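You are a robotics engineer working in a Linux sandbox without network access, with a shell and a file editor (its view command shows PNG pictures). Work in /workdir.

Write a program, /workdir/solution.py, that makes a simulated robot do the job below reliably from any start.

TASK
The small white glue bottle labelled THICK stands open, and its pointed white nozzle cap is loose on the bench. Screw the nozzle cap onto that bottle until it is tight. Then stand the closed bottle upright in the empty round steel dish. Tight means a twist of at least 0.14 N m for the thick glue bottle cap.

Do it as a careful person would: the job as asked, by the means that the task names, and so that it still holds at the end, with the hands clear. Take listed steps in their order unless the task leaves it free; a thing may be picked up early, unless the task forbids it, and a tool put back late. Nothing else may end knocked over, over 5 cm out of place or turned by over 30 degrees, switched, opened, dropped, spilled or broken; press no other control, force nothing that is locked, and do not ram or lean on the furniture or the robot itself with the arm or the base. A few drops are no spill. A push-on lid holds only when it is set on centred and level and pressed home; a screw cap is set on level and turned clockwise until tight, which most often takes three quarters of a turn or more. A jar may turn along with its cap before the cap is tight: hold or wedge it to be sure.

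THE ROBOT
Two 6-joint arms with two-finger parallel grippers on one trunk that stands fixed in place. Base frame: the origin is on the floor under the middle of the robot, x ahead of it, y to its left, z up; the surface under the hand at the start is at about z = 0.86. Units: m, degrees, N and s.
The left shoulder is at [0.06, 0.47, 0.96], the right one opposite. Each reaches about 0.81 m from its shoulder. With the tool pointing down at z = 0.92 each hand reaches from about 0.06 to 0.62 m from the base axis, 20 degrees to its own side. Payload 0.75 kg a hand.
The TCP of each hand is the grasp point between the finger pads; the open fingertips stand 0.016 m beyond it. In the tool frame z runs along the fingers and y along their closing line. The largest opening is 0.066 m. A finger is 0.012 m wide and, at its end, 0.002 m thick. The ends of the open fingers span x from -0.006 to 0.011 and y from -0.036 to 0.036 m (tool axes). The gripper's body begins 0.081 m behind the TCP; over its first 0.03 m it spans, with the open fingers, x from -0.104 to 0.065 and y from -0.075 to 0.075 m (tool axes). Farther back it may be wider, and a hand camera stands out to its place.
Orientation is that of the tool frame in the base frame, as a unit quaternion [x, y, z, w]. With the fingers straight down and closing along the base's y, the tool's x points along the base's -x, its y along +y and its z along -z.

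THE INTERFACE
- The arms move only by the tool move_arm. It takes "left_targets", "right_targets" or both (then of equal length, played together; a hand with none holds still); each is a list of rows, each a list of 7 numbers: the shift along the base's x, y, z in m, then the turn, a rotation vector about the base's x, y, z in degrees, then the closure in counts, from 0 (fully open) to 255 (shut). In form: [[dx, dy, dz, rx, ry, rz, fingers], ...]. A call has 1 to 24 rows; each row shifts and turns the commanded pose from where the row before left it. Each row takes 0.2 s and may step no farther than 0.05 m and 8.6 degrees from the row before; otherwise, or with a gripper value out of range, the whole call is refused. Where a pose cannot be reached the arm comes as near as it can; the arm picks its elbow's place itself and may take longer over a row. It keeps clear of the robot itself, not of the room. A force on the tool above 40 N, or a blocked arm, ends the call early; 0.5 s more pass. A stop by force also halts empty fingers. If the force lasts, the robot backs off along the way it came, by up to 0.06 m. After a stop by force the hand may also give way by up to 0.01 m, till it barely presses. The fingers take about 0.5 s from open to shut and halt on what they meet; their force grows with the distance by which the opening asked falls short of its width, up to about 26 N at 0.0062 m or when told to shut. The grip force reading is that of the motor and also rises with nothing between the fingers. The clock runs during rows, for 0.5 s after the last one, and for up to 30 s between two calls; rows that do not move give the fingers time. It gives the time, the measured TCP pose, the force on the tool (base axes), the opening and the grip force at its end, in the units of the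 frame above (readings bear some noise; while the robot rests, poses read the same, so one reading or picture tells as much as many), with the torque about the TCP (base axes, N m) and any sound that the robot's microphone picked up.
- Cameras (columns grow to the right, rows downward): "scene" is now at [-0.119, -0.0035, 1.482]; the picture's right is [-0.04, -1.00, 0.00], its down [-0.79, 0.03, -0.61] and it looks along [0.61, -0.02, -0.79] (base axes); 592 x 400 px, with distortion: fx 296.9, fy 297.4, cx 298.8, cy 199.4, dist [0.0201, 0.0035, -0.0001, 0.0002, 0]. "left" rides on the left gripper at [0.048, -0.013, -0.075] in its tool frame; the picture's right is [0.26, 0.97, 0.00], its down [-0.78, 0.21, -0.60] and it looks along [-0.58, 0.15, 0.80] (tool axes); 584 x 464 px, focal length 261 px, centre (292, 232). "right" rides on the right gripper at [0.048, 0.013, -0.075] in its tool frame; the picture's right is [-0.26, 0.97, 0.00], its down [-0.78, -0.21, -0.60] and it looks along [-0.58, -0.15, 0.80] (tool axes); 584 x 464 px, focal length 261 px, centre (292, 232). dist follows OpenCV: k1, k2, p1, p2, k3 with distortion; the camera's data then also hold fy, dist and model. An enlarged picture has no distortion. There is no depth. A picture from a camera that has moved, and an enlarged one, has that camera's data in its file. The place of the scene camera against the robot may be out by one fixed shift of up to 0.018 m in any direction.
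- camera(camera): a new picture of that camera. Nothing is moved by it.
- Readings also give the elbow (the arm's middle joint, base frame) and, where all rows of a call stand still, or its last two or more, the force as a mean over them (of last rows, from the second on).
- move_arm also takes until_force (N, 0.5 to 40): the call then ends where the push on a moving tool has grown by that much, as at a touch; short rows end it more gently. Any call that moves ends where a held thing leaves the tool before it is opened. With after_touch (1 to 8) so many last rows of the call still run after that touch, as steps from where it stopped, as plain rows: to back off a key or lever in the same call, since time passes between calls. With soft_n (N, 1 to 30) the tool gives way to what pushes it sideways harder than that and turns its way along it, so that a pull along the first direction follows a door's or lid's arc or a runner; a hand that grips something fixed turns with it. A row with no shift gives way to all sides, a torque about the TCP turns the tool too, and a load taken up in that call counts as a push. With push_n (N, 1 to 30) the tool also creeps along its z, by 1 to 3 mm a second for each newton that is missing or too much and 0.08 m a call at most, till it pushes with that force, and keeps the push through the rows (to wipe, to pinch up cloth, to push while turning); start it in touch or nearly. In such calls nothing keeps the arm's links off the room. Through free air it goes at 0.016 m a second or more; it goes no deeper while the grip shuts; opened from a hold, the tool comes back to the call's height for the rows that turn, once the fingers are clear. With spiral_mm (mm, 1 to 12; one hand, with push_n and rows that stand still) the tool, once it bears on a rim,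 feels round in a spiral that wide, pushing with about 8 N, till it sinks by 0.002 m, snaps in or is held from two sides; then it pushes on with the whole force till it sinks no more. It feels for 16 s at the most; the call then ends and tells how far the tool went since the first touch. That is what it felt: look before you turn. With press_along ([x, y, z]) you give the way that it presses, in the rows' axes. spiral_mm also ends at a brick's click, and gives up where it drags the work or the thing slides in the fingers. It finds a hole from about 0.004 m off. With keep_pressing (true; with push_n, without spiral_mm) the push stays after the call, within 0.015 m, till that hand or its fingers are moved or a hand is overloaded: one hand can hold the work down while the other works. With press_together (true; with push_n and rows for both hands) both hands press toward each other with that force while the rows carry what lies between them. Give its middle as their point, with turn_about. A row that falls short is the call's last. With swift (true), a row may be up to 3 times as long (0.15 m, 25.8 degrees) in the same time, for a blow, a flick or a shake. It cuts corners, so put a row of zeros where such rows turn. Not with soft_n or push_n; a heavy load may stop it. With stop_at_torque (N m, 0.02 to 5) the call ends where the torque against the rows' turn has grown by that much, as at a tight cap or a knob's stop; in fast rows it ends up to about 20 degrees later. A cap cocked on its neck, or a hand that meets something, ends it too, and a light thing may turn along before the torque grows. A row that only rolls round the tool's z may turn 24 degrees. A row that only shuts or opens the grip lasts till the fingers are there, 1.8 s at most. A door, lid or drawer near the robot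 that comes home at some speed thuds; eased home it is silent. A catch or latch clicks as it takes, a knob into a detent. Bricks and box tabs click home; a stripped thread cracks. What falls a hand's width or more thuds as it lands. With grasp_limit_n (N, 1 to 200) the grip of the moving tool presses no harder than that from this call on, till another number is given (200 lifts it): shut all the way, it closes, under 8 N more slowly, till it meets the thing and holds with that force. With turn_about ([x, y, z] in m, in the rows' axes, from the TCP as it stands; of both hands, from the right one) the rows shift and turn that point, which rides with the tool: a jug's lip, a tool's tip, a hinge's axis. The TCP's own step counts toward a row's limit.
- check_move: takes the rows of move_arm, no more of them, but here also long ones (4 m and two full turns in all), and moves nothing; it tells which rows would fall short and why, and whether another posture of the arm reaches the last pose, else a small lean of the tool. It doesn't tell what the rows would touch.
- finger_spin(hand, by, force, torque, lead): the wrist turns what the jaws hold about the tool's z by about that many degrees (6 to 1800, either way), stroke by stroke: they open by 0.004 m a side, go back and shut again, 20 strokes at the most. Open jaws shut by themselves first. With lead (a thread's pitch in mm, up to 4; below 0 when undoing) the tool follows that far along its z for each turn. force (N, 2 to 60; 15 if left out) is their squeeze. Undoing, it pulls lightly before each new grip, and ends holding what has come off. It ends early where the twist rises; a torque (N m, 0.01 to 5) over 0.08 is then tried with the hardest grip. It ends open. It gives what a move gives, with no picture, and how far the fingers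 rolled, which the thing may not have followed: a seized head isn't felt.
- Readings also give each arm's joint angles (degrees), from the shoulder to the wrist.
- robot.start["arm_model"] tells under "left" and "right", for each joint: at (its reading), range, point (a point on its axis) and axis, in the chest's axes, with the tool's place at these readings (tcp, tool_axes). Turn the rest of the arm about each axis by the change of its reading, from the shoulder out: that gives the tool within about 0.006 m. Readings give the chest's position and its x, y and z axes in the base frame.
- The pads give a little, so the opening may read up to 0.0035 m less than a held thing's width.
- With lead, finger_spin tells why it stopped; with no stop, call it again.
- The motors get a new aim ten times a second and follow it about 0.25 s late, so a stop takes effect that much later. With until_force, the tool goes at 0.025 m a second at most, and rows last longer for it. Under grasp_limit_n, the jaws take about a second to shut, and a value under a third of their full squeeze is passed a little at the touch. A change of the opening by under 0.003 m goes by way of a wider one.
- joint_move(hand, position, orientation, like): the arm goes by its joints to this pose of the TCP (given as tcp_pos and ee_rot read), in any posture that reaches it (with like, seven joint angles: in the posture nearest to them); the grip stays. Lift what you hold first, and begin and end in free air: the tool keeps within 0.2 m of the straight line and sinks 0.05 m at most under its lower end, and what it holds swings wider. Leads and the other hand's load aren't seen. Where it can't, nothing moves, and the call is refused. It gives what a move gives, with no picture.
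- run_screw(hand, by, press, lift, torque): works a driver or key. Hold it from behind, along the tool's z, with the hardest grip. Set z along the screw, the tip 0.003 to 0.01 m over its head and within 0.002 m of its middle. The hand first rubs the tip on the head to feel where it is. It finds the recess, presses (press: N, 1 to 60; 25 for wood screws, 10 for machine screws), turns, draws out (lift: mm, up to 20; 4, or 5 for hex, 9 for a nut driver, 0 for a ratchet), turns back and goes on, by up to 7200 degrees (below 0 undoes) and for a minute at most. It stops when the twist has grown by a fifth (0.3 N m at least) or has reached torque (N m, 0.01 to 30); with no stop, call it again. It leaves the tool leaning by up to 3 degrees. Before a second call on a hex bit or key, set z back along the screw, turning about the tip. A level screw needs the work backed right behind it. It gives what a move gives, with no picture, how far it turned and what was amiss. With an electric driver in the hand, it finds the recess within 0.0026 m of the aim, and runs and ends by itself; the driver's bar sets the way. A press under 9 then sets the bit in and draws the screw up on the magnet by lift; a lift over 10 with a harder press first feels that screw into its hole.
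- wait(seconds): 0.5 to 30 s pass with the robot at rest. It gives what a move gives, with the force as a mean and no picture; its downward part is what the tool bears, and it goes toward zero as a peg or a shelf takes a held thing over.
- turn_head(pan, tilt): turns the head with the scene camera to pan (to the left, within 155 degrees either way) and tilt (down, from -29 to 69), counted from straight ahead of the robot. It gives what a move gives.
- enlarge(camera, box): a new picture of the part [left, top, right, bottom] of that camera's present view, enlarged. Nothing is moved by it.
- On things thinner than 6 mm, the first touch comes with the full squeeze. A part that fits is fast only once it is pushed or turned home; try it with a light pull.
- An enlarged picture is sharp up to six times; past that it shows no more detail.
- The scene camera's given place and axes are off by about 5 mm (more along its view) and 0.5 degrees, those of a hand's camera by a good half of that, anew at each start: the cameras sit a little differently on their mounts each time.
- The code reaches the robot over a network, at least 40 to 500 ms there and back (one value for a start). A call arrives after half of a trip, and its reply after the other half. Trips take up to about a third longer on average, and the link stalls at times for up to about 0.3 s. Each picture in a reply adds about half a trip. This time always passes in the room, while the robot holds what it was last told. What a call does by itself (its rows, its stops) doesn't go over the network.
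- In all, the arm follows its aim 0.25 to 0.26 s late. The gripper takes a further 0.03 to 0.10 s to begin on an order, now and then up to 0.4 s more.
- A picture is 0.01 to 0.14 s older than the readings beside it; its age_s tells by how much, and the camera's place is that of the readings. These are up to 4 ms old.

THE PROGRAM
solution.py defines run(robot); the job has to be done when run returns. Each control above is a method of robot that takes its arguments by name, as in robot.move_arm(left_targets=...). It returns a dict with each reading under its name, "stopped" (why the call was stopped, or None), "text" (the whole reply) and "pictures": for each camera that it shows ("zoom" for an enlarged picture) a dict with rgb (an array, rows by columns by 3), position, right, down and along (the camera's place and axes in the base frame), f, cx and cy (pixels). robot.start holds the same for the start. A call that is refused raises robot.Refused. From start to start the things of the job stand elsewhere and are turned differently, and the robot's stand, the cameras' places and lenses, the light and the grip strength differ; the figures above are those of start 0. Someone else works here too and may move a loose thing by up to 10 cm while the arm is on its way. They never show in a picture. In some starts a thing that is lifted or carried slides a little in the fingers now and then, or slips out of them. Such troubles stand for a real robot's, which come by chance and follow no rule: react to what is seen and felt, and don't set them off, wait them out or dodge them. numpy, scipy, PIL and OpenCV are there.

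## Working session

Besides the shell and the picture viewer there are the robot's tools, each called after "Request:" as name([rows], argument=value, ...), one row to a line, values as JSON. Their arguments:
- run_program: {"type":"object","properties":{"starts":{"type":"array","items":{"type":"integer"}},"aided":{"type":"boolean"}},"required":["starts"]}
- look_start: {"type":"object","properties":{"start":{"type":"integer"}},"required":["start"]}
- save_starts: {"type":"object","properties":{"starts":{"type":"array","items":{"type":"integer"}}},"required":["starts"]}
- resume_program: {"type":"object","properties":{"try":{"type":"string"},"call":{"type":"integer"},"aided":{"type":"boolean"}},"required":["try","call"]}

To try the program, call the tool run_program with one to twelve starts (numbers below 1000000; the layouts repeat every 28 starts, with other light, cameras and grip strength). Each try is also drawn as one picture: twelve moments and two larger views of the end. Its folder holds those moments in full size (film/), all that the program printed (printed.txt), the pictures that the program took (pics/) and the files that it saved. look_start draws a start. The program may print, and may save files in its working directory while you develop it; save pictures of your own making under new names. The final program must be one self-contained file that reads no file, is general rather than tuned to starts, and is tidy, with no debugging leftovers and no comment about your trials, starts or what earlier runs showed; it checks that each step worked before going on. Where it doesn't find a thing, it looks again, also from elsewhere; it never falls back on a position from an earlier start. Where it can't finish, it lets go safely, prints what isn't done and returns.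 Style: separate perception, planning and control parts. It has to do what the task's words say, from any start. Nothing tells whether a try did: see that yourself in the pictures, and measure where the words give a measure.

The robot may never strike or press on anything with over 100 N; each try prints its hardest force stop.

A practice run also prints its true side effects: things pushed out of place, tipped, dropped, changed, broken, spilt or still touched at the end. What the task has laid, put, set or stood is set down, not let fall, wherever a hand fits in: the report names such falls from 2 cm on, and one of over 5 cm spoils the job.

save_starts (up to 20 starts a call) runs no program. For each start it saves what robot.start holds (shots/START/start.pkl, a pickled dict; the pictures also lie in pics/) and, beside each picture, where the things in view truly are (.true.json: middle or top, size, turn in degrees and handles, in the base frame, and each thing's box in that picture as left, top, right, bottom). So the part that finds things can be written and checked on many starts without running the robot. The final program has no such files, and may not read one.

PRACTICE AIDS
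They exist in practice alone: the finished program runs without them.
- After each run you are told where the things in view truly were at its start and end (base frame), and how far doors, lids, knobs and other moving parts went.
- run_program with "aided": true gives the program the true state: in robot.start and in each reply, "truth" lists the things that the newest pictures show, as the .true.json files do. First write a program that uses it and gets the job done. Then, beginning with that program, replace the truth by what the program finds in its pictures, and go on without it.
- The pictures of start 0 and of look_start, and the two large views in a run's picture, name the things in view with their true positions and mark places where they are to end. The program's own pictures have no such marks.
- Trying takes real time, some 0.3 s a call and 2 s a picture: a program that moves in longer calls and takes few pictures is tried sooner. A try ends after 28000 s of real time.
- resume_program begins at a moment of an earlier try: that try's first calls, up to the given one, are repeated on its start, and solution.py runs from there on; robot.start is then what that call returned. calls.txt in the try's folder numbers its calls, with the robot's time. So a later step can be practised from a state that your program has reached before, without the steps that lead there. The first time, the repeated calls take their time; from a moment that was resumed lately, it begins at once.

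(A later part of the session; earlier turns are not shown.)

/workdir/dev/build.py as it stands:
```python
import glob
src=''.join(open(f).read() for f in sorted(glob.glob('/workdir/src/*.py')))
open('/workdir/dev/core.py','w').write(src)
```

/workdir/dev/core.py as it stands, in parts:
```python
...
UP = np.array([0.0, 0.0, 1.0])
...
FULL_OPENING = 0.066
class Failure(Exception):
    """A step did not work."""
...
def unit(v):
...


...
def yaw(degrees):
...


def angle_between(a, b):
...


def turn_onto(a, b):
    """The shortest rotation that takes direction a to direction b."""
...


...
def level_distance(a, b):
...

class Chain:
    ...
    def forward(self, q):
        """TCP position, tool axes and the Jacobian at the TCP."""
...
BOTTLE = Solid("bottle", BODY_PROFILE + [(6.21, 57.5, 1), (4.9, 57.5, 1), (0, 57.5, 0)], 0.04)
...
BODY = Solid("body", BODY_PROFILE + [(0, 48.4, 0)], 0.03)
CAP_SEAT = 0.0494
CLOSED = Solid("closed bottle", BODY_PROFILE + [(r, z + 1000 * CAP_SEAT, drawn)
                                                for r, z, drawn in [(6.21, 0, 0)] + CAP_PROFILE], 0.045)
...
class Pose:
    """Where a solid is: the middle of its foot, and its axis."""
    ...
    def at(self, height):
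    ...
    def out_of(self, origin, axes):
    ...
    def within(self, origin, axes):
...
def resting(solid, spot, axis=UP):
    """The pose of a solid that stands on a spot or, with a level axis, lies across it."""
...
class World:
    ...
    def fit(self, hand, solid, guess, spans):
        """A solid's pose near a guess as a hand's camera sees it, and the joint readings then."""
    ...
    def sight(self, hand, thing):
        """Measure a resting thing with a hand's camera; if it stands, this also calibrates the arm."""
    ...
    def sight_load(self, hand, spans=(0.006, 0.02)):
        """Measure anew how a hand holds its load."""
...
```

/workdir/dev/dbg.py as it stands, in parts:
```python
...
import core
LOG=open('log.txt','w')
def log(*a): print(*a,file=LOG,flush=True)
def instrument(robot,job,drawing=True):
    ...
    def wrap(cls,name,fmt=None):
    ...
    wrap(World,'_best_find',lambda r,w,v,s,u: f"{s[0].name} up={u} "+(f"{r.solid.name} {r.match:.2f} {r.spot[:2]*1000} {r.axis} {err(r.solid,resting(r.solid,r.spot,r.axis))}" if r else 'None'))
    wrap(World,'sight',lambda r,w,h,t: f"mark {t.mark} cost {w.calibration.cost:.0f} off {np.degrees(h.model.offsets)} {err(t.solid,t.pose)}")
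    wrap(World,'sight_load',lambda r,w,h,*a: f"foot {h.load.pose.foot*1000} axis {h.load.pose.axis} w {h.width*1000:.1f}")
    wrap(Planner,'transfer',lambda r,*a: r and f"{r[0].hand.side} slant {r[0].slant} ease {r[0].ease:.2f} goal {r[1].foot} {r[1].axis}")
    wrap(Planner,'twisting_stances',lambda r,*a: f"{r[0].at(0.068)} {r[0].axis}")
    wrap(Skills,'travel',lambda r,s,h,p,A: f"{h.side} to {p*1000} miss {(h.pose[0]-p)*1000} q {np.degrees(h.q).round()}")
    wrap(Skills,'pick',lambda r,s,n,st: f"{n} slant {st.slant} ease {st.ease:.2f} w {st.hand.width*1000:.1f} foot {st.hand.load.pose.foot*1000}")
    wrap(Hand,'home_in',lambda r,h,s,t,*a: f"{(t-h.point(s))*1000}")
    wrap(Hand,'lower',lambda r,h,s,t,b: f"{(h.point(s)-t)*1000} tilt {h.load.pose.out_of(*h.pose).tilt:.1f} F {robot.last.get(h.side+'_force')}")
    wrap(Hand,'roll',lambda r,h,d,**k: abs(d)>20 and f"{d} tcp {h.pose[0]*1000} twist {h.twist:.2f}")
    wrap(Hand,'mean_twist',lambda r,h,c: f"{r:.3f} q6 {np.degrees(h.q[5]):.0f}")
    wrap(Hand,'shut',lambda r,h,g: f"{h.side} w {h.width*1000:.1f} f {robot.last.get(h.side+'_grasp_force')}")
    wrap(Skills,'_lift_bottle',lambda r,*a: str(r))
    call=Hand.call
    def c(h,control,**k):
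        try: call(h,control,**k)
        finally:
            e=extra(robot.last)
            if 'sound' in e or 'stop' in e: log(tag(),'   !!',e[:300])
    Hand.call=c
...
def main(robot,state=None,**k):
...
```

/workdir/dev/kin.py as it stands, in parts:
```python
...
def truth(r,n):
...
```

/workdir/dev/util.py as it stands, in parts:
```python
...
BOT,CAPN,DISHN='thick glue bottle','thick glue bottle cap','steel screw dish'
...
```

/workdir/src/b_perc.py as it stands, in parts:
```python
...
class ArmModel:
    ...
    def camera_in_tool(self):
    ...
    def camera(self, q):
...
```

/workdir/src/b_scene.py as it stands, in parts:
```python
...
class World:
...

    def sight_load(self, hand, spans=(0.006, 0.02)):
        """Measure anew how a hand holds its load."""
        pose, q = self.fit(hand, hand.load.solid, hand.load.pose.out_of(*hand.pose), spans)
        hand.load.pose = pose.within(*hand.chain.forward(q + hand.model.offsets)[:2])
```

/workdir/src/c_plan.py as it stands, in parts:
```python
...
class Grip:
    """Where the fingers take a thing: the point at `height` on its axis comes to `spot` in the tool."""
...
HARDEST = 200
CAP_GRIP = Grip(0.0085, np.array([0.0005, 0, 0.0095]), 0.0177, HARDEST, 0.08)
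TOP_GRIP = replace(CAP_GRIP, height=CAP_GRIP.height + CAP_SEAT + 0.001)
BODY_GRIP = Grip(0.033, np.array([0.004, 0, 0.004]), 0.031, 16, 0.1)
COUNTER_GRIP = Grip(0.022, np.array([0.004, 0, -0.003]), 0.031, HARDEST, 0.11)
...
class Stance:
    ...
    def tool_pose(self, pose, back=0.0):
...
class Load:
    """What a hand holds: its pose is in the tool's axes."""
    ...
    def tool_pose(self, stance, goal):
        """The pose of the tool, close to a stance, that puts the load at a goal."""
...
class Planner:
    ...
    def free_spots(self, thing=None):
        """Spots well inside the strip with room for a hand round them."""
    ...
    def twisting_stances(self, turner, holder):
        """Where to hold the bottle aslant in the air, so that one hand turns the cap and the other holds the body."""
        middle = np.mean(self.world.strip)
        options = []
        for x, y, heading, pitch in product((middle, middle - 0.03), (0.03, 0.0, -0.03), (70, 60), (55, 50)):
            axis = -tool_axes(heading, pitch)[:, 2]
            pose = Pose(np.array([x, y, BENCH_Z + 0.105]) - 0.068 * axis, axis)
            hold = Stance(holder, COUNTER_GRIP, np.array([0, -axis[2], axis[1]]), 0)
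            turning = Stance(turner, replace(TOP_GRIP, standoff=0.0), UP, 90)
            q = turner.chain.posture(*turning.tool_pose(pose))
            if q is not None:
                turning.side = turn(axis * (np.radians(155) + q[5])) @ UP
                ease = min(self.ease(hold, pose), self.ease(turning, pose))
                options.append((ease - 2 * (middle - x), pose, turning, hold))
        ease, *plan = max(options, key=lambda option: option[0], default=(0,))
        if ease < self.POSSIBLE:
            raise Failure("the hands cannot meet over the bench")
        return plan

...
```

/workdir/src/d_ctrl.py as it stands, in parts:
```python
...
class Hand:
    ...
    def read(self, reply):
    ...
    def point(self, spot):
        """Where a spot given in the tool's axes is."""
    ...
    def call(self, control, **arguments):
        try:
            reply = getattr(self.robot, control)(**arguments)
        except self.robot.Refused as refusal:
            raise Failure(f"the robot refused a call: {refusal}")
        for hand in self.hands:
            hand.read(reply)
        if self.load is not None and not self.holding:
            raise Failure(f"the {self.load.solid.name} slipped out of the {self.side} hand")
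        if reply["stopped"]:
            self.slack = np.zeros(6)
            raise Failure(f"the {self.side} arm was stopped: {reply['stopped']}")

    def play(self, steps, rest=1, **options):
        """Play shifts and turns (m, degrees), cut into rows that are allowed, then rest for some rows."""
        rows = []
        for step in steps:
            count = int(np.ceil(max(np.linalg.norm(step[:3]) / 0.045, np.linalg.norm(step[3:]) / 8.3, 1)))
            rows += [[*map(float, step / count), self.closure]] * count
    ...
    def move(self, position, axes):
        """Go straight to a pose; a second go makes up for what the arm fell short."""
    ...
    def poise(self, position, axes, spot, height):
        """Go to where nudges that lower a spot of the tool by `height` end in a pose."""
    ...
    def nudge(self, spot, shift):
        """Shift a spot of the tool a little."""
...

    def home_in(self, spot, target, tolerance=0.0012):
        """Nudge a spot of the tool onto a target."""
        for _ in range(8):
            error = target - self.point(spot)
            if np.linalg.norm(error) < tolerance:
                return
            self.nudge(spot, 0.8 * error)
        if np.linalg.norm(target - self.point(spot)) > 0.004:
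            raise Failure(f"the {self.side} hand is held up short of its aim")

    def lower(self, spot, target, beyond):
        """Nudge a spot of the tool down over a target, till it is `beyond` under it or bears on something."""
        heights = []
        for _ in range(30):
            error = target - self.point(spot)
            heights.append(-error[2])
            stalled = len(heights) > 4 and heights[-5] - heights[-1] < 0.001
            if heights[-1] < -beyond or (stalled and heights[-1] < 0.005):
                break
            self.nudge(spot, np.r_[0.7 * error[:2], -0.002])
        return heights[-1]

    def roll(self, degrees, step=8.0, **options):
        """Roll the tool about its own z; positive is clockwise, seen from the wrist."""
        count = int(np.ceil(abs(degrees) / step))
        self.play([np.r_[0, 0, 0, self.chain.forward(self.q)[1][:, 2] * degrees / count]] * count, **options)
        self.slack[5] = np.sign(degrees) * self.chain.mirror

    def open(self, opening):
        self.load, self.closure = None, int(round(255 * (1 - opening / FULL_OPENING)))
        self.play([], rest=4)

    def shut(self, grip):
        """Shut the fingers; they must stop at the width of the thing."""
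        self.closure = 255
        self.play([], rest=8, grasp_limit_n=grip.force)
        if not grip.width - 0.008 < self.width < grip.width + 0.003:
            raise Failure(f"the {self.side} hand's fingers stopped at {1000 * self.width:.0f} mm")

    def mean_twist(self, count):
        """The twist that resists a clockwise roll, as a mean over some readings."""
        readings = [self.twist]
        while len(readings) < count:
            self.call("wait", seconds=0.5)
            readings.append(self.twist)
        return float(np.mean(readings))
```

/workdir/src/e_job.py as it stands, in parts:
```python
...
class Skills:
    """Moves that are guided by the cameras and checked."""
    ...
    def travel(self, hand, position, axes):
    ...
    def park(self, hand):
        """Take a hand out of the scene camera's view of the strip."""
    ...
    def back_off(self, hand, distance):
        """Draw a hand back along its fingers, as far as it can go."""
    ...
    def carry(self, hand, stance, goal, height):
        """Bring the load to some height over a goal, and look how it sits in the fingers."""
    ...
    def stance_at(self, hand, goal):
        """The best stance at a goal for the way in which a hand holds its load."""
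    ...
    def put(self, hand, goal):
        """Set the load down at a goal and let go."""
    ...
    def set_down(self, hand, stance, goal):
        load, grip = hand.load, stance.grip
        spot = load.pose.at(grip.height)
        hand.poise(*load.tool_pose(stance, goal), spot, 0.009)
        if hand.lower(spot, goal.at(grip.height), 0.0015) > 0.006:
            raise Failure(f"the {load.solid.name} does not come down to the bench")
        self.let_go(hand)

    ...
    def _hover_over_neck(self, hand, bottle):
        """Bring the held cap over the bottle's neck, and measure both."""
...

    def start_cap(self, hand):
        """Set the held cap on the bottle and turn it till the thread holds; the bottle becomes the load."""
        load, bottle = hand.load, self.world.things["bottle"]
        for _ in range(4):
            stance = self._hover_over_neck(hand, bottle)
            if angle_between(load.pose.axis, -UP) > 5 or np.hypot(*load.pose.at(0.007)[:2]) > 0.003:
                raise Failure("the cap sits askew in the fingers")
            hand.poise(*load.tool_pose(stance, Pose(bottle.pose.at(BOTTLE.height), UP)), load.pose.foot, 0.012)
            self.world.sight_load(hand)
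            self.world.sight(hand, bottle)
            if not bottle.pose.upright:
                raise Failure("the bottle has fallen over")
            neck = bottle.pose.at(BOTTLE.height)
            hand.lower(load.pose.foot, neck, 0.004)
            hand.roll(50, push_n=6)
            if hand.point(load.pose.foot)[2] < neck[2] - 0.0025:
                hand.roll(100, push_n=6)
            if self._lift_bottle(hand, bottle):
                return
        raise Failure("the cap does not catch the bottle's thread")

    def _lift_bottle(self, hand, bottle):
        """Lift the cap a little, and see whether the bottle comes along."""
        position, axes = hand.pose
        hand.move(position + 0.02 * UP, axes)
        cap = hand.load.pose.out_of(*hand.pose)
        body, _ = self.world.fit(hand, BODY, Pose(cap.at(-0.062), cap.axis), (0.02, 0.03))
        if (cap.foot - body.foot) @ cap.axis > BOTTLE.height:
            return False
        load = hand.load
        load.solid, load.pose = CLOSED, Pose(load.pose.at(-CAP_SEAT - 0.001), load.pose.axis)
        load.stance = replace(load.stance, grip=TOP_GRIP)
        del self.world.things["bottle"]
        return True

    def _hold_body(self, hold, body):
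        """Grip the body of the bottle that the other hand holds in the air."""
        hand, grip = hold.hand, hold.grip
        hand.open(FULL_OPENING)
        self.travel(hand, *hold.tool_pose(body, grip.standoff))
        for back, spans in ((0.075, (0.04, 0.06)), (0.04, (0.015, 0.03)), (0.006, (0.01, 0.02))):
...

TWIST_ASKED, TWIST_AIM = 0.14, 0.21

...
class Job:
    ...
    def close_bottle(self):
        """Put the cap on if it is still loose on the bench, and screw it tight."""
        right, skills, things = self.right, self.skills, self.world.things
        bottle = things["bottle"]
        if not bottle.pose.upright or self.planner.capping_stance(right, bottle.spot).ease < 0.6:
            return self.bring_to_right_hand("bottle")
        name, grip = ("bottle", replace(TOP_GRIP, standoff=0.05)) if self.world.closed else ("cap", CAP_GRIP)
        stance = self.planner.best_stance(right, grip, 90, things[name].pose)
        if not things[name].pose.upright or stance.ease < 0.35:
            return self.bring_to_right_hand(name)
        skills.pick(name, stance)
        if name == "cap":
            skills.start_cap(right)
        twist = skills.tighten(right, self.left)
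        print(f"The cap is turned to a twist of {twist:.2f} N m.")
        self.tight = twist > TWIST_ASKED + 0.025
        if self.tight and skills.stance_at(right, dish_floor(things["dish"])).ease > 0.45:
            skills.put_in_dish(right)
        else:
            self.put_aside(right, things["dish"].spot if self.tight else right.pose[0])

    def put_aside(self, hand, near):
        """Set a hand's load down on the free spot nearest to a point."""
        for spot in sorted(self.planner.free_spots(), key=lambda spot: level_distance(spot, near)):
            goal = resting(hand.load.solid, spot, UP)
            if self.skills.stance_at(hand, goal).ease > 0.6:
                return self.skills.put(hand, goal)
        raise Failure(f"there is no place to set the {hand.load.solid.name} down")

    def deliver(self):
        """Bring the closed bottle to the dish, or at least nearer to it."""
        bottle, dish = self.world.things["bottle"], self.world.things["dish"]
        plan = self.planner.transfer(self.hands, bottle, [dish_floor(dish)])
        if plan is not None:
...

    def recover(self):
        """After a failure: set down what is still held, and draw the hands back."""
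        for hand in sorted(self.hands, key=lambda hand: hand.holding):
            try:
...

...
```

```bash
cd /workdir
python3 - <<'EOF'
import re
def sub(path,old,new):
    s=open(path).read(); assert s.count(old)==1,(path,old[:50],s.count(old)); open(path,'w').write(s.replace(old,new))
def between(path,a,b,new):
    s=open(path).read(); i=s.index(a); j=s.index(b,i) if b else len(s); open(path,'w').write(s[:i]+new+s[j:])
P='src/c_plan.py'
sub(P,"CAP_GRIP = Grip(0.0085, np.array([0.0005, 0, 0.0095]), 0.0177, HARDEST, 0.08)\nTOP_GRIP = replace(CAP_GRIP, height=CAP_GRIP.height + CAP_SEAT + 0.001)\n",
"CAP_GRIP = Grip(0.0085, np.array([0.0015, 0, 0.0095]), 0.0177, HARDEST, 0.08)\nTOP_GRIP = replace(CAP_GRIP, height=CAP_GRIP.height + CAP_SEAT + 0.0005, spot=np.array([0.003, 0, 0.0095]))\n")
sub(P,"np.radians(155) + q[5]","np.radians(120) + q[5]")
P='src/d_ctrl.py'
sub(P,'''        if self.load is not None and not self.holding:
            raise Failure(f"the {self.load.solid.name} slipped out of the {self.side} hand")
        if reply["stopped"]:
            self.slack = np.zeros(6)
            raise Failure(f"the {self.side} arm was stopped: {reply['stopped']}")
''','''        if reply["stopped"]:
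            self.slack = np.zeros(6)
        for hand in self.hands:
            if hand.load is not None and not hand.holding:
                name, hand.load = hand.load.solid.name, None
                raise Failure(f"the {name} slipped out of the {hand.side} hand")
        if reply["stopped"]:
            raise Failure(f"the {self.side} arm was stopped: {reply['stopped']}")
''')
between(P,'    def home_in(','    def open(','''    def home_in(self, spot, target, tolerance=0.0012):
        """Nudge a spot of the tool onto a target."""
        for _ in range(12):
            error = target - self.point(spot)
            if np.linalg.norm(error) < tolerance:
                return
            self.nudge(spot, np.clip(0.8 * error, -0.005, 0.005))
        if np.linalg.norm(target - self.point(spot)) > 0.004:
            raise Failure(f"the {self.side} hand is held up short of its aim")

    def lower(self, spot, target, beyond, tolerance):
        """Nudge a spot of the tool down over a target, till it is `beyond` under it or bears on something.
        Just above the target it waits till it is within `tolerance` of plumb. Gives its last height."""
        heights, waits = [], 0
        for _ in range(40):
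            error = target - self.point(spot)
            if 0.0007 < -error[2] < 0.004 and np.hypot(*error[:2]) > tolerance and waits < 6:
                waits += 1
                self.nudge(spot, np.r_[0.7 * error[:2], 0])
                continue
            heights.append(-error[2])
            stalled = len(heights) > 4 and heights[-5] - heights[-1] < 0.001
            if heights[-1] < -beyond or (stalled and heights[-1] < 0.005):
                break
            self.nudge(spot, np.r_[0.7 * error[:2], -0.002])
        return heights[-1]

    def roll(self, degrees, spot, **options):
        """Roll about the tool's z through a spot of the tool; positive is clockwise, seen from the wrist."""
        axes, count = self.chain.forward(self.q)[1], int(np.ceil(abs(degrees) / 8))
        lever = [axes @ yaw(degrees * i / count) @ spot for i in range(count + 1)]
        self.play([np.r_[a - b, axes[:, 2] * degrees / count] for a, b in zip(lever, lever[1:])], **options)
        self.slack[5] = np.sign(degrees) * self.chain.mirror

    def feel(self, degrees, spot):
        """Roll on a little, and give the twist that resists; the joint's friction is part of it."""
        self.roll(degrees, spot, rest=0)
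        return self.twist

''')
between(P,'\n    def mean_twist(',None,'')
P='src/e_job.py'
sub(P,"goal.at(grip.height), 0.0015) > 0.006","goal.at(grip.height), 0.0015, 0.003) > 0.006")
between(P,'    def start_cap(','TWIST_ASKED, TWIST_AIM','''    def start_cap(self, hand):
        """Set the held cap on the bottle and turn it till the thread holds; the bottle becomes the load."""
        load, bottle = hand.load, self.world.things["bottle"]
        for _ in range(4):
            stance = self._hover_over_neck(hand, bottle)
            if angle_between(load.pose.axis, -UP) > 5 or not -0.002 < load.pose.at(0.007)[0] < 0.005:
                raise Failure("the cap sits askew in the fingers")
            hand.poise(*load.tool_pose(stance, Pose(bottle.pose.at(BOTTLE.height), UP)), load.pose.foot, 0.012)
            self.world.sight_load(hand)
            self.world.sight(hand, bottle)
            if not bottle.pose.upright:
                raise Failure("the bottle has fallen over")
            neck = bottle.pose.at(BOTTLE.height)
            hand.lower(load.pose.foot, neck, 0.004, 0.0006)
            hand.roll(40, load.pose.foot, push_n=6)
            if hand.point(load.pose.foot)[2] < neck[2] - 0.0025:
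                hand.roll(80, load.pose.foot, push_n=6)
            if self._lift_bottle(hand, bottle):
                return
        raise Failure("the cap does not catch the bottle's thread")

    def _lift_bottle(self, hand, bottle):
        """Lift the cap a little, and see whether the bottle comes along."""
        load = hand.load
        hand.home_in(load.pose.foot, hand.point(load.pose.foot) + 0.016 * UP, 0.003)
        cap = load.pose.out_of(*hand.pose)
        body, _ = self.world.fit(hand, BODY, Pose(cap.at(-0.06), cap.axis), (0.02, 0.03))
        if (cap.foot - body.foot) @ cap.axis > BOTTLE.height:
            return False
        load.solid, load.pose = CLOSED, Pose(load.pose.at(-CAP_SEAT - 0.001), load.pose.axis)
        load.stance = replace(load.stance, grip=TOP_GRIP)
        del self.world.things["bottle"]
        return True

    def _hold_body(self, hold, body):
        """Grip the body of the bottle that the other hand holds in the air."""
        hand, grip = hold.hand, hold.grip
        hand.open(FULL_OPENING)
        self.travel(hand, *hold.tool_pose(body, grip.standoff))
        for back, spans in ((0.075, (0.04, 0.06)), (0.04, (0.015, 0.03)), (0.006, (0.01, 0.02))):
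            body, _ = self.world.fit(hand, BODY, body, spans)
            hand.move(*hold.tool_pose(body, back))
        body, _ = self.world.fit(hand, BODY, body, (0.006, 0.015))
        hand.home_in(grip.spot, body.at(grip.height), 0.0015)
        hand.shut(grip)
        hand.load = Load(CLOSED, body.within(*hand.pose), hold, hand.width)

    def _grip_cap_anew(self, turning, bottle):
        """While the other hand holds the body, grip the cap squarely and in the middle of the pads."""
        hand, grip = turning.hand, turning.grip
        for _ in range(3):
            bottle, _ = self.world.fit(hand, CLOSED, bottle, (0.01, 0.02))
            axes = hand.pose[1]
            if angle_between(axes[:, 2], -bottle.axis) > 3:
                axes = turn_onto(axes[:, 2], -bottle.axis) @ axes
                hand.move(bottle.at(grip.height) - axes @ grip.spot, axes)
            elif np.linalg.norm(hand.point(grip.spot) - bottle.at(grip.height)) < 0.0015:
                break
            hand.home_in(grip.spot, bottle.at(grip.height), 0.001)
        hand.shut(grip)
        hand.load = Load(CLOSED, bottle.within(*hand.pose), turning, hand.width)

    def _stroke(self, turning, bottle):
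        """One turn of the cap from a new grip; gives the twist that it was seen to bear."""
        hand, spot = turning.hand, turning.grip.spot
        hand.open(turning.grip.opening)
        if hand.q[5] > 0:
            hand.roll(-120 - np.degrees(hand.q[5]), spot)
        friction = np.mean([hand.feel(3, spot) for _ in range(10)][1:])
        self._grip_cap_anew(turning, bottle)
        twists, steps_left = [], 8
        while steps_left and hand.q[5] < np.radians(165) and hand.width > hand.load.width - 0.001:
            bears = steps_left < 8 or sum(twists[-10:]) > 10 * 0.13
            twists.append(hand.feel(2.5 if bears else 4, spot) - friction)
            steps_left -= bears
        return float(sum(twists[-8:]) / 8)

    def tighten(self, turner, holder):
        """Hold the body with one hand and turn the cap with the other till it is tight; gives the twist."""
        pose, turning, hold = self.planner.twisting_stances(turner, holder)
        self.carry(turner, turning, pose, 0.0)
        bottle = turner.load.pose.out_of(*turner.pose)
        self._hold_body(hold, bottle)
        twist = 0.0
        for _ in range(4):
            try:
                twist = max(twist, self._stroke(turning, bottle))
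                if twist > TWIST_AIM:
                    break
            except Failure:
                if not holder.holding:
                    raise
        if not turner.holding or turner.width < turner.load.width - 0.0005:
            turner.open(turning.grip.opening)
            self._grip_cap_anew(turning, bottle)
        holder.open(FULL_OPENING)
        self.back_off(holder, hold.grip.standoff)
        self.park(holder)
        return twist


''')
sub(P,"TWIST_ASKED, TWIST_AIM = 0.14, 0.21","TWIST_ASKED, TWIST_AIM = 0.14, 0.18")
sub(P,"twist > TWIST_ASKED + 0.025","twist > TWIST_ASKED")
between(P,'    def put_aside(','    def deliver(','''    def put_aside(self, hand, near):
        """Stand a hand's load on the free spot nearest to a point or, if that can't be done, lay it there."""
        spots = sorted(self.planner.free_spots(), key=lambda spot: level_distance(spot, near))
        lying = [yaw(degrees)[:, 0] for degrees in range(0, 360, 45)]
        for spot, axis in chained(product(spots, [UP]), product(spots, lying)):
            goal = resting(hand.load.solid, spot, axis)
            if self.skills.stance_at(hand, goal).ease > 0.6:
                return self.skills.put(hand, goal)
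        raise Failure(f"there is no place to set the {hand.load.solid.name} down")

''')
sub(P,'''        for hand in sorted(self.hands, key=lambda hand: hand.holding):''','''        if self.right.holding:
            self.left.load = None
        for hand in sorted(self.hands, key=lambda hand: hand.holding):''')
P='dev/dbg.py'
sub(P,"lambda r,h,s,t,b:","lambda r,h,s,t,*b:")
sub(P,"lambda r,h,d,**k:","lambda r,h,d,s,**k:")
sub(P,'''    wrap(Hand,'mean_twist',lambda r,h,c: f"{r:.3f} q6 {np.degrees(h.q[5]):.0f}")
''','''    felt=[]
    def feel(r,h,d,s): felt.append(f"{r*100:.0f}"+(f"/{h.width*1000:.1f}" if h.load and abs(h.width-h.load.width)>0.00015 else ''))
    wrap(Hand,'feel',feel)
    def yaws(): robot.camera(camera='right'); return f"yaw cap {robot.truth[CAPN]['yaw']} bot {robot.truth[BOT]['yaw']}" if CAPN in robot.truth and BOT in robot.truth else ''
    def flush(): s=' '.join(felt); felt.clear(); return s
    wrap(Skills,'_grip_cap_anew',lambda r,s,t,b: f"free: {flush()} | q6 {np.degrees(t.hand.q[5]):.0f} cap at {t.hand.load.pose.at(t.grip.height)*1000} axis {t.hand.load.pose.axis} {yaws()}")
    wrap(Skills,'_stroke',lambda r,s,t,b: f"{r:.3f}: {flush()} | q6 {np.degrees(t.hand.q[5]):.0f} {yaws()}")
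''')
EOF
python3 dev/build.py && cat > solution.py <<'EOF'
import sys; sys.path.insert(0,'/workdir/dev'); import dbg
def run(robot): dbg.main(robot)
EOF
cp solution.py dev/full.py; python3 -c "
import sys; sys.path.insert(0,'dev'); import core"
```

```text
(no output)
```

Request:
run_program(starts=[16,4,7], aided=true)

```text
start 16: the program ran to its end; ended at 861 s after 765 calls; force stops 0; side effects: none; picture: runs/028_start16/film.png
truly, at the start (base frame, m): thick glue bottle middle [0.401, -0.075, 0.889], turned -176.0 degrees; screw dish top [0.315, 0.068, 0.862], turned -175.0 degrees; steel screw dish middle [0.315, 0.068, 0.869], turned -175.0 degrees; thick glue bottle cap middle [0.35, -0.13, 0.881], turned -90.0 degrees; green battery middle [0.51, -0.135, 0.887], turned -90.0 degrees; black spare pickup middle [0.54, -0.21, 0.873], turned -90.0 degrees; bass thumbwheel middle [0.661, 0.112, 0.971], turned to 0.0 degrees (shut 0.0, open 360.0); soldering iron middle [0.641, -0.335, 0.904], turned 0.0 degrees; pickup selector switch middle [0.6, 0.316, 0.967], turned to -0.0 degrees (shut -22.0, open 22.0); soldering iron stand middle [0.63, -0.335, 0.889], turned -90.0 degrees
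truly, at the end (base frame, m): thick glue bottle middle [0.316, 0.066, 0.893], turned 80.0 degrees; screw dish top [0.315, 0.068, 0.862], turned -175.0 degrees; pickup screw middle [0.51, 0.492, 0.865], turned -90.0 degrees; pickup screw middle [0.51, 0.522, 0.865], turned -90.0 degrees; guitar bridge middle [0.545, 0.485, 0.869], turned -10.0 degrees; felt oil pad middle [0.535, 0.68, 0.877], turned -90.0 degrees; pickup selector switch middle [0.6, 0.316, 0.967], turned to -0.0 degrees (shut -22.0, open 22.0); green buffing compound bar middle [0.603, 0.432, 0.871], turned -84.0 degrees; soldering iron cord middle [0.61, -0.475, 0.868]; soldering iron middle [0.641, -0.335, 0.904], turned 0.0 degrees; thick glue bottle cap middle [0.316, 0.066, 0.935], turned 112.0 degrees; old toothbrush middle [0.615, 0.58, 0.871], turned -88.0 degrees; black spare pickup middle [0.54, -0.21, 0.873], turned -90.0 degrees
truly, parts that move: bass thumbwheel turns from 0 (shut) to 360 (open) degrees: 0 at the start, 0 to 0 on the way, 0 at the end; pickup selector switch turns from -22 (shut) to 22 (open) degrees: -0 at the start, -0 to -0 on the way, -0 at the end; tailpiece turns from 0 (shut) to 110 (open) degrees: -0 at the start, -0 to -0 on the way, -0 at the end; treble thumbwheel turns from 0 (shut) to 360 (open) degrees: 0 at the start, 0 to 0 on the way, 0 at the end; top tool chest drawer slides from 0 (shut) to 375 (open) mm: 0 at the start, 0 to 0 on the way, 0 at the end; neck volume knob turns from 0 (shut) to 300 (open) degrees: 0 at the start, 0 to 0 on the way, 0 at the end
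Beginning anew: the cap does not catch the bottle's thread.
Beginning anew: the cap does not catch the bottle's thread.
Beginning anew: the cap does not catch the bottle's thread.
Beginning anew: the cap does not catch the bottle's thread.
The cap is turned to a twist of 0.27 N m.
Done: the bottle is closed tight and stands in the dish.
calls 765 real 1582 s cpu 88

start 4: the program ran to its end; ended at 356 s after 249 calls; force stops 0; side effects: none; picture: runs/028_start4/film.png
truly, at the start (base frame, m): thick glue bottle middle [0.322, 0.048, 0.889], turned -170.0 degrees; screw dish top [0.384, 0.222, 0.862], turned 94.0 degrees; thick glue bottle cap middle [0.4, -0.13, 0.881], turned -90.0 degrees; steel screw dish middle [0.384, 0.222, 0.869], turned 94.0 degrees; green battery middle [0.56, -0.135, 0.887], turned -90.0 degrees; pickup selector switch middle [0.65, 0.316, 0.967], turned to -0.0 degrees (shut -22.0, open 22.0); black spare pickup middle [0.59, -0.21, 0.873], turned -90.0 degrees; bass thumbwheel middle [0.711, 0.112, 0.971], turned to 0.0 degrees (shut 0.0, open 360.0)
truly, at the end (base frame, m): thick glue bottle middle [0.383, 0.222, 0.893], turned -96.0 degrees; screw dish top [0.384, 0.222, 0.862], turned 94.0 degrees; thick glue bottle cap middle [0.383, 0.222, 0.935], turned 146.0 degrees; steel screw dish middle [0.384, 0.222, 0.869], turned 94.0 degrees; pickup screw middle [0.56, 0.491, 0.865], turned -90.0 degrees; pickup screw middle [0.56, 0.521, 0.865], turned -90.0 degrees; guitar bridge middle [0.595, 0.485, 0.869], turned -10.0 degrees; pickup selector switch middle [0.65, 0.316, 0.967], turned to -0.0 degrees (shut -22.0, open 22.0); felt oil pad middle [0.585, 0.68, 0.877], turned -90.0 degrees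; green buffing compound bar middle [0.653, 0.432, 0.871], turned -84.0 degrees; soldering iron cord middle [0.66, -0.475, 0.868]; soldering iron middle [0.691, -0.335, 0.904], turned 0.0 degrees; old toothbrush middle [0.665, 0.58, 0.871], turned -88.0 degrees
truly, parts that move: pickup selector switch turns from -22 (shut) to 22 (open) degrees: -0 at the start, -0 to -0 on the way, -0 at the end; bass thumbwheel turns from 0 (shut) to 360 (open) degrees: 0 at the start, 0 to 0 on the way, 0 at the end; tailpiece turns from 0 (shut) to 110 (open) degrees: -0 at the start, -0 to -0 on the way, -0 at the end; treble thumbwheel turns from 0 (shut) to 360 (open) degrees: 0 at the start, 0 to 0 on the way, 0 at the end
Beginning anew: there is no room to grip the bottle this way.
The cap is turned to a twist of 0.31 N m.
Done: the bottle is closed tight and stands in the dish.
calls 249 real 620 s cpu 30

start 7: the program ran to its end; ended at 398 s after 284 calls; force stops 0; side effects: none; picture: runs/028_start7/film.png
truly, at the start (base frame, m): thick glue bottle middle [0.368, -0.004, 0.889], turned -3.0 degrees; screw dish top [0.379, 0.109, 0.862], turned -152.0 degrees; thick glue bottle cap middle [0.35, -0.13, 0.881], turned -90.0 degrees; steel screw dish middle [0.379, 0.109, 0.869], turned -152.0 degrees; green battery middle [0.51, -0.135, 0.887], turned -90.0 degrees; black spare pickup middle [0.54, -0.21, 0.873], turned -90.0 degrees; pickup selector switch middle [0.6, 0.316, 0.967], turned to -0.0 degrees (shut -22.0, open 22.0); bass thumbwheel middle [0.661, 0.112, 0.971], turned to 0.0 degrees (shut 0.0, open 360.0); soldering iron middle [0.641, -0.335, 0.904], turned 0.0 degrees; tailpiece middle [0.7, -0.01, 0.966], turned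 to -0.0 degrees (shut 0.0, open 110.0)
truly, at the end (base frame, m): thick glue bottle middle [0.381, 0.107, 0.893], turned 102.0 degrees; screw dish top [0.38, 0.108, 0.862], turned -152.0 degrees; pickup screw middle [0.51, 0.491, 0.865], turned -90.0 degrees; pickup screw middle [0.51, 0.521, 0.865], turned -90.0 degrees; guitar bridge middle [0.545, 0.485, 0.869], turned -10.0 degrees; pickup selector switch middle [0.6, 0.316, 0.967], turned to -0.0 degrees (shut -22.0, open 22.0); felt oil pad middle [0.535, 0.68, 0.877], turned -90.0 degrees; green buffing compound bar middle [0.603, 0.432, 0.871], turned -84.0 degrees; thick glue bottle cap middle [0.381, 0.107, 0.935], turned 152.0 degrees; soldering iron cord middle [0.61, -0.475, 0.868]; soldering iron middle [0.641, -0.335, 0.904], turned 0.0 degrees; steel screw dish middle [0.38, 0.108, 0.869], turned -152.0 degrees; old toothbrush middle [0.615, 0.58, 0.871], turned -88.0 degrees; black spare pickup middle [0.54, -0.21, 0.873], turned -90.0 degrees
truly, parts that move: pickup selector switch turns from -22 (shut) to 22 (open) degrees: -0 at the start, -0 to -0 on the way, -0 at the end; bass thumbwheel turns from 0 (shut) to 360 (open) degrees: 0 at the start, 0 to 0 on the way, 0 at the end; tailpiece turns from 0 (shut) to 110 (open) degrees: -0 at the start, -0 to -0 on the way, -0 at the end; treble thumbwheel turns from 0 (shut) to 360 (open) degrees: 0 at the start, 0 to 0 on the way, 0 at the end; neck volume knob turns from 0 (shut) to 300 (open) degrees: 0 at the start, 0 to 0 on the way, 0 at the end
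Beginning anew: the bottle has been moved.
The cap is turned to a twist of 0.29 N m.
Done: the bottle is closed tight and stands in the dish.
calls 284 real 686 s cpu 35
```

```bash
cd /workdir; grep -E "lower|roll|_lift|fit cap|sight_load|fit bottle|fingers" runs/028_start16/log.txt | cut -c1-170 | head -75; echo; grep -hE "lower|_lift|_stroke|_grip_cap|FAIL|!!" runs/028_start{4,7}/log.txt | cut -c1-250;  grep -hE "_stroke|_grip_cap" runs/028_start16/log.txt | cut -c1-250
```

```text
[6 t] fingers [-2.32  0.56  0.85] 1.00
[9 t] fingers [-1.16  3.49 -2.09] 0.87
[16 t]   fit cap span 0.05 q 0.96 share 1.00 shift [-4.86 10.28  0.21] dtilt 5.1 err [5.97 6.26 0.5 ] truetilt 0
[18 t]   fit cap span 0.015 q 0.97 share 1.00 shift [-0.67  0.11 -0.46] dtilt 0.2 err [-6.07  2.29 -0.24] truetilt 0
[20 t]   fit cap span 0.015 q 0.95 share 1.00 shift [-0.03  0.72 -0.85] dtilt 0.1 err [-6.25  2.18 -0.68] truetilt 0
[25 t]   fit cap span 0.006 q 0.81 share 0.82 shift [-1.74  0.12 -1.5 ] dtilt 0.6 err [-6.16 -0.34 -1.85] truetilt 2
[25 t] sight_load foot [-0.74 -0.22 19.45] axis [-0.02  0.   -1.  ] w 16.6
[27 t]   fit bottle span 0.015 q 0.87 share 0.87 shift [-0.4  -1.22 -0.11] dtilt 0.3 err [-6.19 -0.46 -0.86] truetilt 0
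[29 t]   fit cap span 0.006 q 0.81 share 0.81 shift [-0.41 -2.18  0.23] dtilt 0.5 err [-6.94  0.13 -1.39] truetilt 0
[29 t] sight_load foot [-0.52 -0.16 19.08] axis [-0.01  0.   -1.  ] w 16.6
[30 t]   fit bottle span 0.015 q 0.86 share 0.65 shift [-0.28  0.06 -0.02] dtilt 0.1 err [-6.87 -0.02 -0.69] truetilt 0
[43 t54.8] lower [-0.08  0.51 -0.67] tilt 1.3 F [13.9, 18.3, 9.4]
[44 t56.5] roll 40 tcp [395.46 -73.99 935.66] twist -0.02
[51 t] _lift_bottle False
[53 t]   fit cap span 0.006 q 0.79 share 0.82 shift [ 0.04 -2.32  0.56] dtilt 1.0 err [-6.54  0.19 -0.76] truetilt 2
[53 t] sight_load foot [-0.39 -0.27 18.63] axis [ 0.01  0.01 -1.  ] w 16.6
[55 t]   fit bottle span 0.015 q 0.88 share 0.77 shift [1.57 0.52 0.1 ] dtilt 0.0 err [-6.06 -0.44 -0.45] truetilt 0
[57 t]   fit cap span 0.006 q 0.79 share 0.81 shift [-0.77 -1.95 -0.39] dtilt 0.8 err [-6.21  0.69 -1.56] truetilt 1
[57 t] sight_load foot [-0.58 -0.26 19.05] axis [-0.01  0.01 -1.  ] w 16.6
[58 t]   fit bottle span 0.015 q 0.89 share 0.61 shift [0.91 0.58 0.28] dtilt 0.0 err [-6.09 -0.21 -0.64] truetilt 0
[69 t79.2] lower [-0.13  0.4  -0.24] tilt 1.3 F [12.0, 15.0, 6.9]
[70 t81.0] roll 40 tcp [396.19 -74.1  934.92] twist 0.01
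[75 t] _lift_bottle False
[77 t]   fit cap span 0.006 q 0.84 share 0.82 shift [-0.26 -2.01  0.26] dtilt 0.2 err [-6.    0.33 -1.36] truetilt 2
[77 t] sight_load foot [-0.47 -0.2  18.73] axis [-0.  0. -1.] w 16.6
[79 t]   fit bottle span 0.015 q 0.87 share 0.74 shift [3.7  0.91 0.21] dtilt 0.1 err [-5.8   0.11 -1.07] truetilt 0
[81 t]   fit cap span 0.006 q 0.77 share 0.82 shift [-0.63 -1.64 -0.48] dtilt 0.5 err [-6.83  0.04 -2.64] truetilt 1
[81 t] sight_load foot [-0.8  -0.2  19.31] axis [-0.01  0.   -1.  ] w 16.6
[82 t]   fit bottle span 0.015 q 0.90 share 0.60 shift [ 0.08 -0.23  0.33] dtilt 0.1 err [-5.64 -0.05 -1.  ] truetilt 0
[92 t100.7] lower [ 0.44  0.62 -0.89] tilt 1.0 F [13.1, 17.7, 6.4]
[93 t102.5] roll 40 tcp [401.88 -73.44 934.43] twist -0.04
[98 t] _lift_bottle False
[100 t]   fit cap span 0.006 q 0.82 share 0.82 shift [ 0.25 -2.43  0.86] dtilt 1.0 err [-6.28 -0.43 -1.77] truetilt 2
[100 t] sight_load foot [-0.38 -0.2  18.43] axis [ 0.    0.01 -1.  ] w 16.6
[102 t]   fit bottle span 0.015 q 0.88 share 0.80 shift [ 5.38 -1.44 -0.11] dtilt 0.1 err [-6.26 -0.27 -1.5 ] truetilt 0
[104 t]   fit cap span 0.006 q 0.78 share 0.82 shift [-0.63 -1.82 -0.22] dtilt 0.3 err [-6.59 -0.63 -1.62] truetilt 1
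[104 t] sight_load foot [-0.49 -0.05 18.68] axis [ 0. -0. -1.] w 16.6
[105 t]   fit bottle span 0.015 q 0.86 share 0.57 shift [-0.11  0.04  0.23] dtilt 0.1 err [-6.39 -0.29 -1.14] truetilt 0
[125 t131.9] lower [ 0.19  0.18 -0.57] tilt 1.3 F [15.6, 18.5, 11.3]
[126 t133.7] roll 40 tcp [403.68 -74.3  934.26] twist 0.02
[133 t] _lift_bottle False
[135 t]   fit cap span 0.006 q 0.79 share 0.85 shift [-0.68 -0.18 -0.54] dtilt 0.8 err [-6.31  2.12 -2.41] truetilt 2
[135 t] sight_load foot [-0.7  -0.21 19.08] axis [-0.01  0.   -1.  ] w 16.6
[140 t148.8] lower [ 0.58 -0.64 -2.19] tilt 0.1 F [5.5, 5.7, 9.5]
[151 t]   fit bottle span 0.015 q 0.92 share 1.00 shift [ 1.14  1.12 -0.66] dtilt 0.1 err [-4.24  1.6  -0.91] truetilt 0
[153 t]   fit bottle span 0.015 q 0.91 share 1.00 shift [-0.37  0.1   0.33] dtilt 0.1 err [-4.22  0.95 -1.13] truetilt 0
[155 t]   fit bottle span 0.015 q 0.87 share 1.00 shift [-0.59  0.43  0.29] dtilt 0.0 err [-4.68  1.28 -1.09] truetilt 0
[160 t]   fit bottle span 0.006 q 0.83 share 0.89 shift [-0.27 -0.49  0.01] dtilt 0.2 err [-3.99  2.02 -0.91] truetilt 0
[160 t] sight_load foot [19.77 -0.44 31.8 ] axis [-0.5   0.01 -0.86] w 28.4
[171 t193.8] lower [ 1.49  1.32 -0.88] tilt 1.1 F [2.1, 9.2, 13.1]
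[183 t]   fit cap span 0.015 q 0.94 share 1.00 shift [-0.61  0.94 -1.34] dtilt 0.1 err [-5.89  0.89 -1.02] truetilt 0
[185 t]   fit cap span 0.015 q 0.97 share 1.00 shift [-0.12  0.01 -0.19] dtilt 0.0 err [-6.35  1.17 -1.13] truetilt 0
[187 t]   fit cap span 0.015 q 0.95 share 1.00 shift [-0.27  0.48 -0.3 ] dtilt 0.1 err [-6.49  1.7  -1.28] truetilt 0
[193 t]   fit cap span 0.006 q 0.82 share 0.82 shift [-2.   -0.88 -1.48] dtilt 1.8 err [-6.11  0.71 -3.06] truetilt 1
[193 t] sight_load foot [-0.23 -0.38 17.38] axis [-0.04  0.01 -1.  ] w 16.5
[195 t]   fit bottle span 0.015 q 0.89 share 0.85 shift [ 0.23 -0.12  0.21] dtilt 0.2 err [-5.43  0.08 -1.57] truetilt 0
[197 t]   fit cap span 0.006 q 0.83 share 0.82 shift [-0.1  -2.12 -0.22] dtilt 0.5 err [-5.68  0.64 -2.85] truetilt 1
[197 t] sight_load foot [-0.26 -0.38 17.23] axis [-0.03  0.02 -1.  ] w 16.5
[198 t]   fit bottle span 0.015 q 0.89 share 0.70 shift [-0.02  0.23 -0.16] dtilt 0.2 err [-5.53  0.36 -1.97] truetilt 0
[210 t244.5] lower [-0.3   0.41 -1.05] tilt 0.6 F [11.0, 17.9, 17.6]
[211 t246.3] roll 40 tcp [332.38 -40.29 932.41] twist 0.00
[218 t] _lift_bottle False
[220 t]   fit cap span 0.006 q 0.83 share 0.82 shift [-0.54 -1.98 -0.19] dtilt 0.2 err [-5.8   0.44 -2.4 ] truetilt 2
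[220 t] sight_load foot [-0.24 -0.3  17.22] axis [-0.03  0.01 -1.  ] w 16.5
[222 t]   fit bottle span 0.015 q 0.91 share 0.73 shift [-0.66 -3.86  0.37] dtilt 0.2 err [-5.23  0.34 -1.45] truetilt 0
[224 t]   fit cap span 0.006 q 0.80 share 0.82 shift [ 0.02 -2.09 -0.23] dtilt 0.2 err [-5.87  0.55 -3.23] truetilt 1
[224 t] sight_load foot [-0.24 -0.4  17.13] axis [-0.02  0.01 -1.  ] w 16.5
[225 t]   fit bottle span 0.015 q 0.88 share 0.66 shift [ 0.26 -0.11  0.04] dtilt 0.0 err [-4.94  0.28 -1.82] truetilt 0
[235 t267.9] lower [ 0.23  0.41 -0.65] tilt 1.0 F [11.3, 18.4, 7.0]
[236 t269.7] roll 40 tcp [332.38 -43.07 932.32] twist -0.03
[241 t] _lift_bottle False
[243 t]   fit cap span 0.006 q 0.83 share 0.82 shift [-0.25 -2.09  0.14] dtilt 0.3 err [-6.19  1.07 -2.97] truetilt 2
[243 t] sight_load foot [-0.15 -0.36 17.01] axis [-0.03  0.01 -1.  ] w 16.5
[245 t]   fit bottle span 0.015 q 0.88 share 1.00 shift [0.52 0.51 0.28] dtilt 0.1 err [-5.55  0.9  -1.58] truetilt 0
[247 t]   fit cap span 0.006 q 0.82 share 0.82 shift [-0.18 -1.87 -0.64] dtilt 0.1 err [-5.42  1.41 -2.84] truetilt 1

[19 t] pick FAIL there is no room to grip the bottle this way
[64 t105.6] lower [ 0.45  0.42 -1.23] tilt 1.3 F [12.4, 20.8, 10.0]
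[70 t] _lift_bottle False
[94 t139.8] lower [ 0.11  0.31 -1.31] tilt 1.2 F [10.9, 18.7, 7.7]
[104 t] _lift_bottle True
[135 t] _grip_cap_anew free: 14 -5 -6 -2 -1 -1 9 8 7 -7 | q6 -90 cap at [ 3.24  0.46 10.69] axis [-0.03  0.01 -1.  ] yaw cap 21.0 bot -47.0
[193 t] _stroke 0.311: -2 -5 -0 12 2 -2 -5 -2 -1 -1 -4 -1 -0 2 -5 1 -2 8 6 1 0 -4 -3 -1 7 1 -0 -0 -3 -0 0 -0 3 -0 -3 5 -1 -1 -1 11 2 0 7 11 15 15 30/16.7 25/16.7 24 29 32 27 32 45 38 25 22 | q6 138 yaw cap -177.0 bot -50.0
[209 t288.5] lower [-0.12  0.58 -0.67] tilt 1.0 F [16.0, 27.5, 8.5]
[243 t345.6] lower [ 0.72 -0.81 -3.58] tilt 0.9 F [9.1, -8.6, 11.0]
[16 t] pick FAIL the bottle has been moved
[46 t82.0] lower [ 0.43 -0.79 -1.31] tilt 0.9 F [4.9, -10.7, 12.8]
[86 t140.2] lower [ 0.59  0.6  -0.45] tilt 1.0 F [11.7, 20.6, 8.8]
[94 t] _lift_bottle False
[111 t167.9] lower [ 0.5   0.34 -0.44] tilt 0.8 F [7.4, 13.2, 13.7]
[120 t] _lift_bottle False
[137 t196.2] lower [ 0.12 -0.08 -4.35] tilt 0.4 F [6.3, 10.3, 4.9]
[147 t] _lift_bottle True
[175 t] _grip_cap_anew free: -0 4 -3 10 -4 7 -3 -4 17 1 | q6 -89 cap at [ 2.71  0.76 10.65] axis [-0.04  0.02 -1.  ] yaw cap 35.0 bot 177.0
[230 t] _stroke 0.293: 1 8 1 -0 4 5 11 -4 4 6 -4 3 9 18 -5 14 1 3 4 1 3 -1 -2 0 3 -4 -4 -3 -2 3 6 -2 -7 6 5 -4 14 2 5 19 30 24 22 21 22 28 24 29 37 36 35 31 29 37 | q6 119 yaw cap -152.0 bot 164.0
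[243 t330.3] lower [-0.87  0.95 -0.71] tilt 0.2 F [12.9, 29.3, 6.3]
[277 t385.5] lower [ 1.77 -1.04  2.07] tilt 1.2 F [7.5, -9.3, 14.0]
[646 t] _grip_cap_anew free: 15 -2 13 13 -2 8 -6 -3 0 10 | q6 -88 cap at [3.68 0.42 9.72] axis [-0.03  0.03 -1.  ] yaw cap 15.0 bot -175.0
[696 t] _stroke 0.266: 5 -2 11 -1 -1 17 1 -2 17 2 16 1 -1 3 -2 16 -3 -3 17 1 16 0 1 13 3 -2 -1 9 -3 1 -5 -1 -3 8 23 23 20 33 33 25 20/17.0 44/17.0 27/17.0 29/16.9 35 24 25 24/16.9 32/16.9 | q6 101 yaw cap -143.0 bot -175.0
```

```bash
cd /workdir && cp -r src bak/src_02 && cat > dev/ed.py <<'EOF'
def sub(path,old,new):
    path='/workdir/'+path; s=open(path).read(); assert s.count(old)==1,(path,old[:60],s.count(old)); open(path,'w').write(s.replace(old,new))
def between(path,a,b,new):
    path='/workdir/'+path; s=open(path).read(); i=s.index(a); j=s.index(b,i) if b else len(s); open(path,'w').write(s[:i]+new+s[j:])
EOF
python3 - <<'EOF'
import sys; sys.path.insert(0,'dev')
from ed import *
between('src/b_scene.py','    def sight_load(',None,'''    def sight_load(self, hand, spans=(0.006, 0.02)):
        """Measure anew how a hand holds its load. A picture tells the direction better than the
        distance, so the known distance is kept unless the load has clearly slid."""
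        load = hand.load
        pose, q = self.fit(hand, load.solid, load.pose.out_of(*hand.pose), spans)
        pose = pose.within(*hand.chain.forward(q + hand.model.offsets)[:2])
        seen, known = pose.at(load.stance.grip.height), load.pose.at(load.stance.grip.height)
        ray = unit(seen - hand.model.camera_in_tool()[0])
        farther = (known - seen) @ ray
        load.pose = Pose(pose.foot + (abs(farther) < 0.003) * farther * ray, pose.axis)
''')
between('src/d_ctrl.py','    def lower(','    def roll(','''    def lower(self, spot, target, beyond, tolerance):
        """Nudge a spot of the tool down over a target, till it is `beyond` under it or bears on something.
        Just above the target it waits till it is within `tolerance` of plumb. Gives its last height."""
        heights, waits = [], 0
        for _ in range(40):
            error = target - self.point(spot)
            if 0.0005 < -error[2] < 0.003 and np.hypot(*error[:2]) > tolerance and waits < 6:
                waits += 1
                self.nudge(spot, np.r_[0.7 * error[:2], 0])
                continue
            heights.append(-error[2])
            stalled = len(heights) > 3 and heights[-4] - heights[-1] < 0.0007
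            if heights[-1] < -beyond or (stalled and heights[-1] < 0.002):
                break
            self.nudge(spot, np.r_[0.7 * error[:2], -0.0015 if heights[-1] < 0.004 else -0.0025])
        return heights[-1]

''')
between('src/e_job.py','    def start_cap(','    def _lift_bottle(','''    def _seat_cap(self, hand, bottle):
        """Lower the cap over the neck; where it meets the rim, lift it, look and try again."""
        load = hand.load
        for _ in range(5):
            self.world.sight_load(hand)
            self.world.sight(hand, bottle)
            if not bottle.pose.upright:
                raise Failure("the bottle has fallen over")
            neck = bottle.pose.at(BOTTLE.height)
            if hand.lower(load.pose.foot, neck, 0.004, 0.0004) < -0.0025:
                return True
            hand.home_in(load.pose.foot, neck + 0.006 * UP, 0.002)
        return False

    def start_cap(self, hand):
        """Set the held cap on the bottle and turn it till the thread holds; the bottle becomes the load."""
        load, bottle = hand.load, self.world.things["bottle"]
        for _ in range(3):
            stance = self._hover_over_neck(hand, bottle)
            if angle_between(load.pose.axis, -UP) > 5 or not -0.002 < load.pose.at(0.007)[0] < 0.005:
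                raise Failure("the cap sits askew in the fingers")
            hand.poise(*load.tool_pose(stance, Pose(bottle.pose.at(BOTTLE.height), UP)), load.pose.foot, 0.012)
            if self._seat_cap(hand, bottle):
                hand.roll(120, load.pose.foot, push_n=6)
                if self._lift_bottle(hand, bottle):
                    return
        raise Failure("the cap does not catch the bottle's thread")

''')
sub('dev/dbg.py','''    wrap(Hand,'lower',lambda r,h,s,t,*b: f"{(h.point(s)-t)*1000} tilt''','''    trace=[]
    wrap(Hand,'nudge',lambda r,h,s,d: trace.append(h.point(s)))
    def path(t): s=' '.join('%.1f,%.1f,%.1f'%tuple((p-t)*1000) for p in trace[-TRACE:] if TRACE and (p-t)[2]<0.0045); trace.clear(); return s
    wrap(Hand,'lower',lambda r,h,s,t,*b: f"{(h.point(s)-t)*1000} <{path(t)}> tilt''')
sub('dev/dbg.py',"LOG=open","TRACE=0\nLOG=open")
EOF
python3 dev/build.py && cat > solution.py <<'EOF'
import sys; sys.path.insert(0,'/workdir/dev'); import dbg, core
dbg.TRACE=12
class Enough(Exception): pass
def run(robot):
    f=core.Skills._seat_cap
    def g(*a): print('seat',f(*a)); raise Enough
    core.Skills._seat_cap=g
    try: dbg.main(robot)
    except Enough: pass
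EOF
```

```text
(no output)
```

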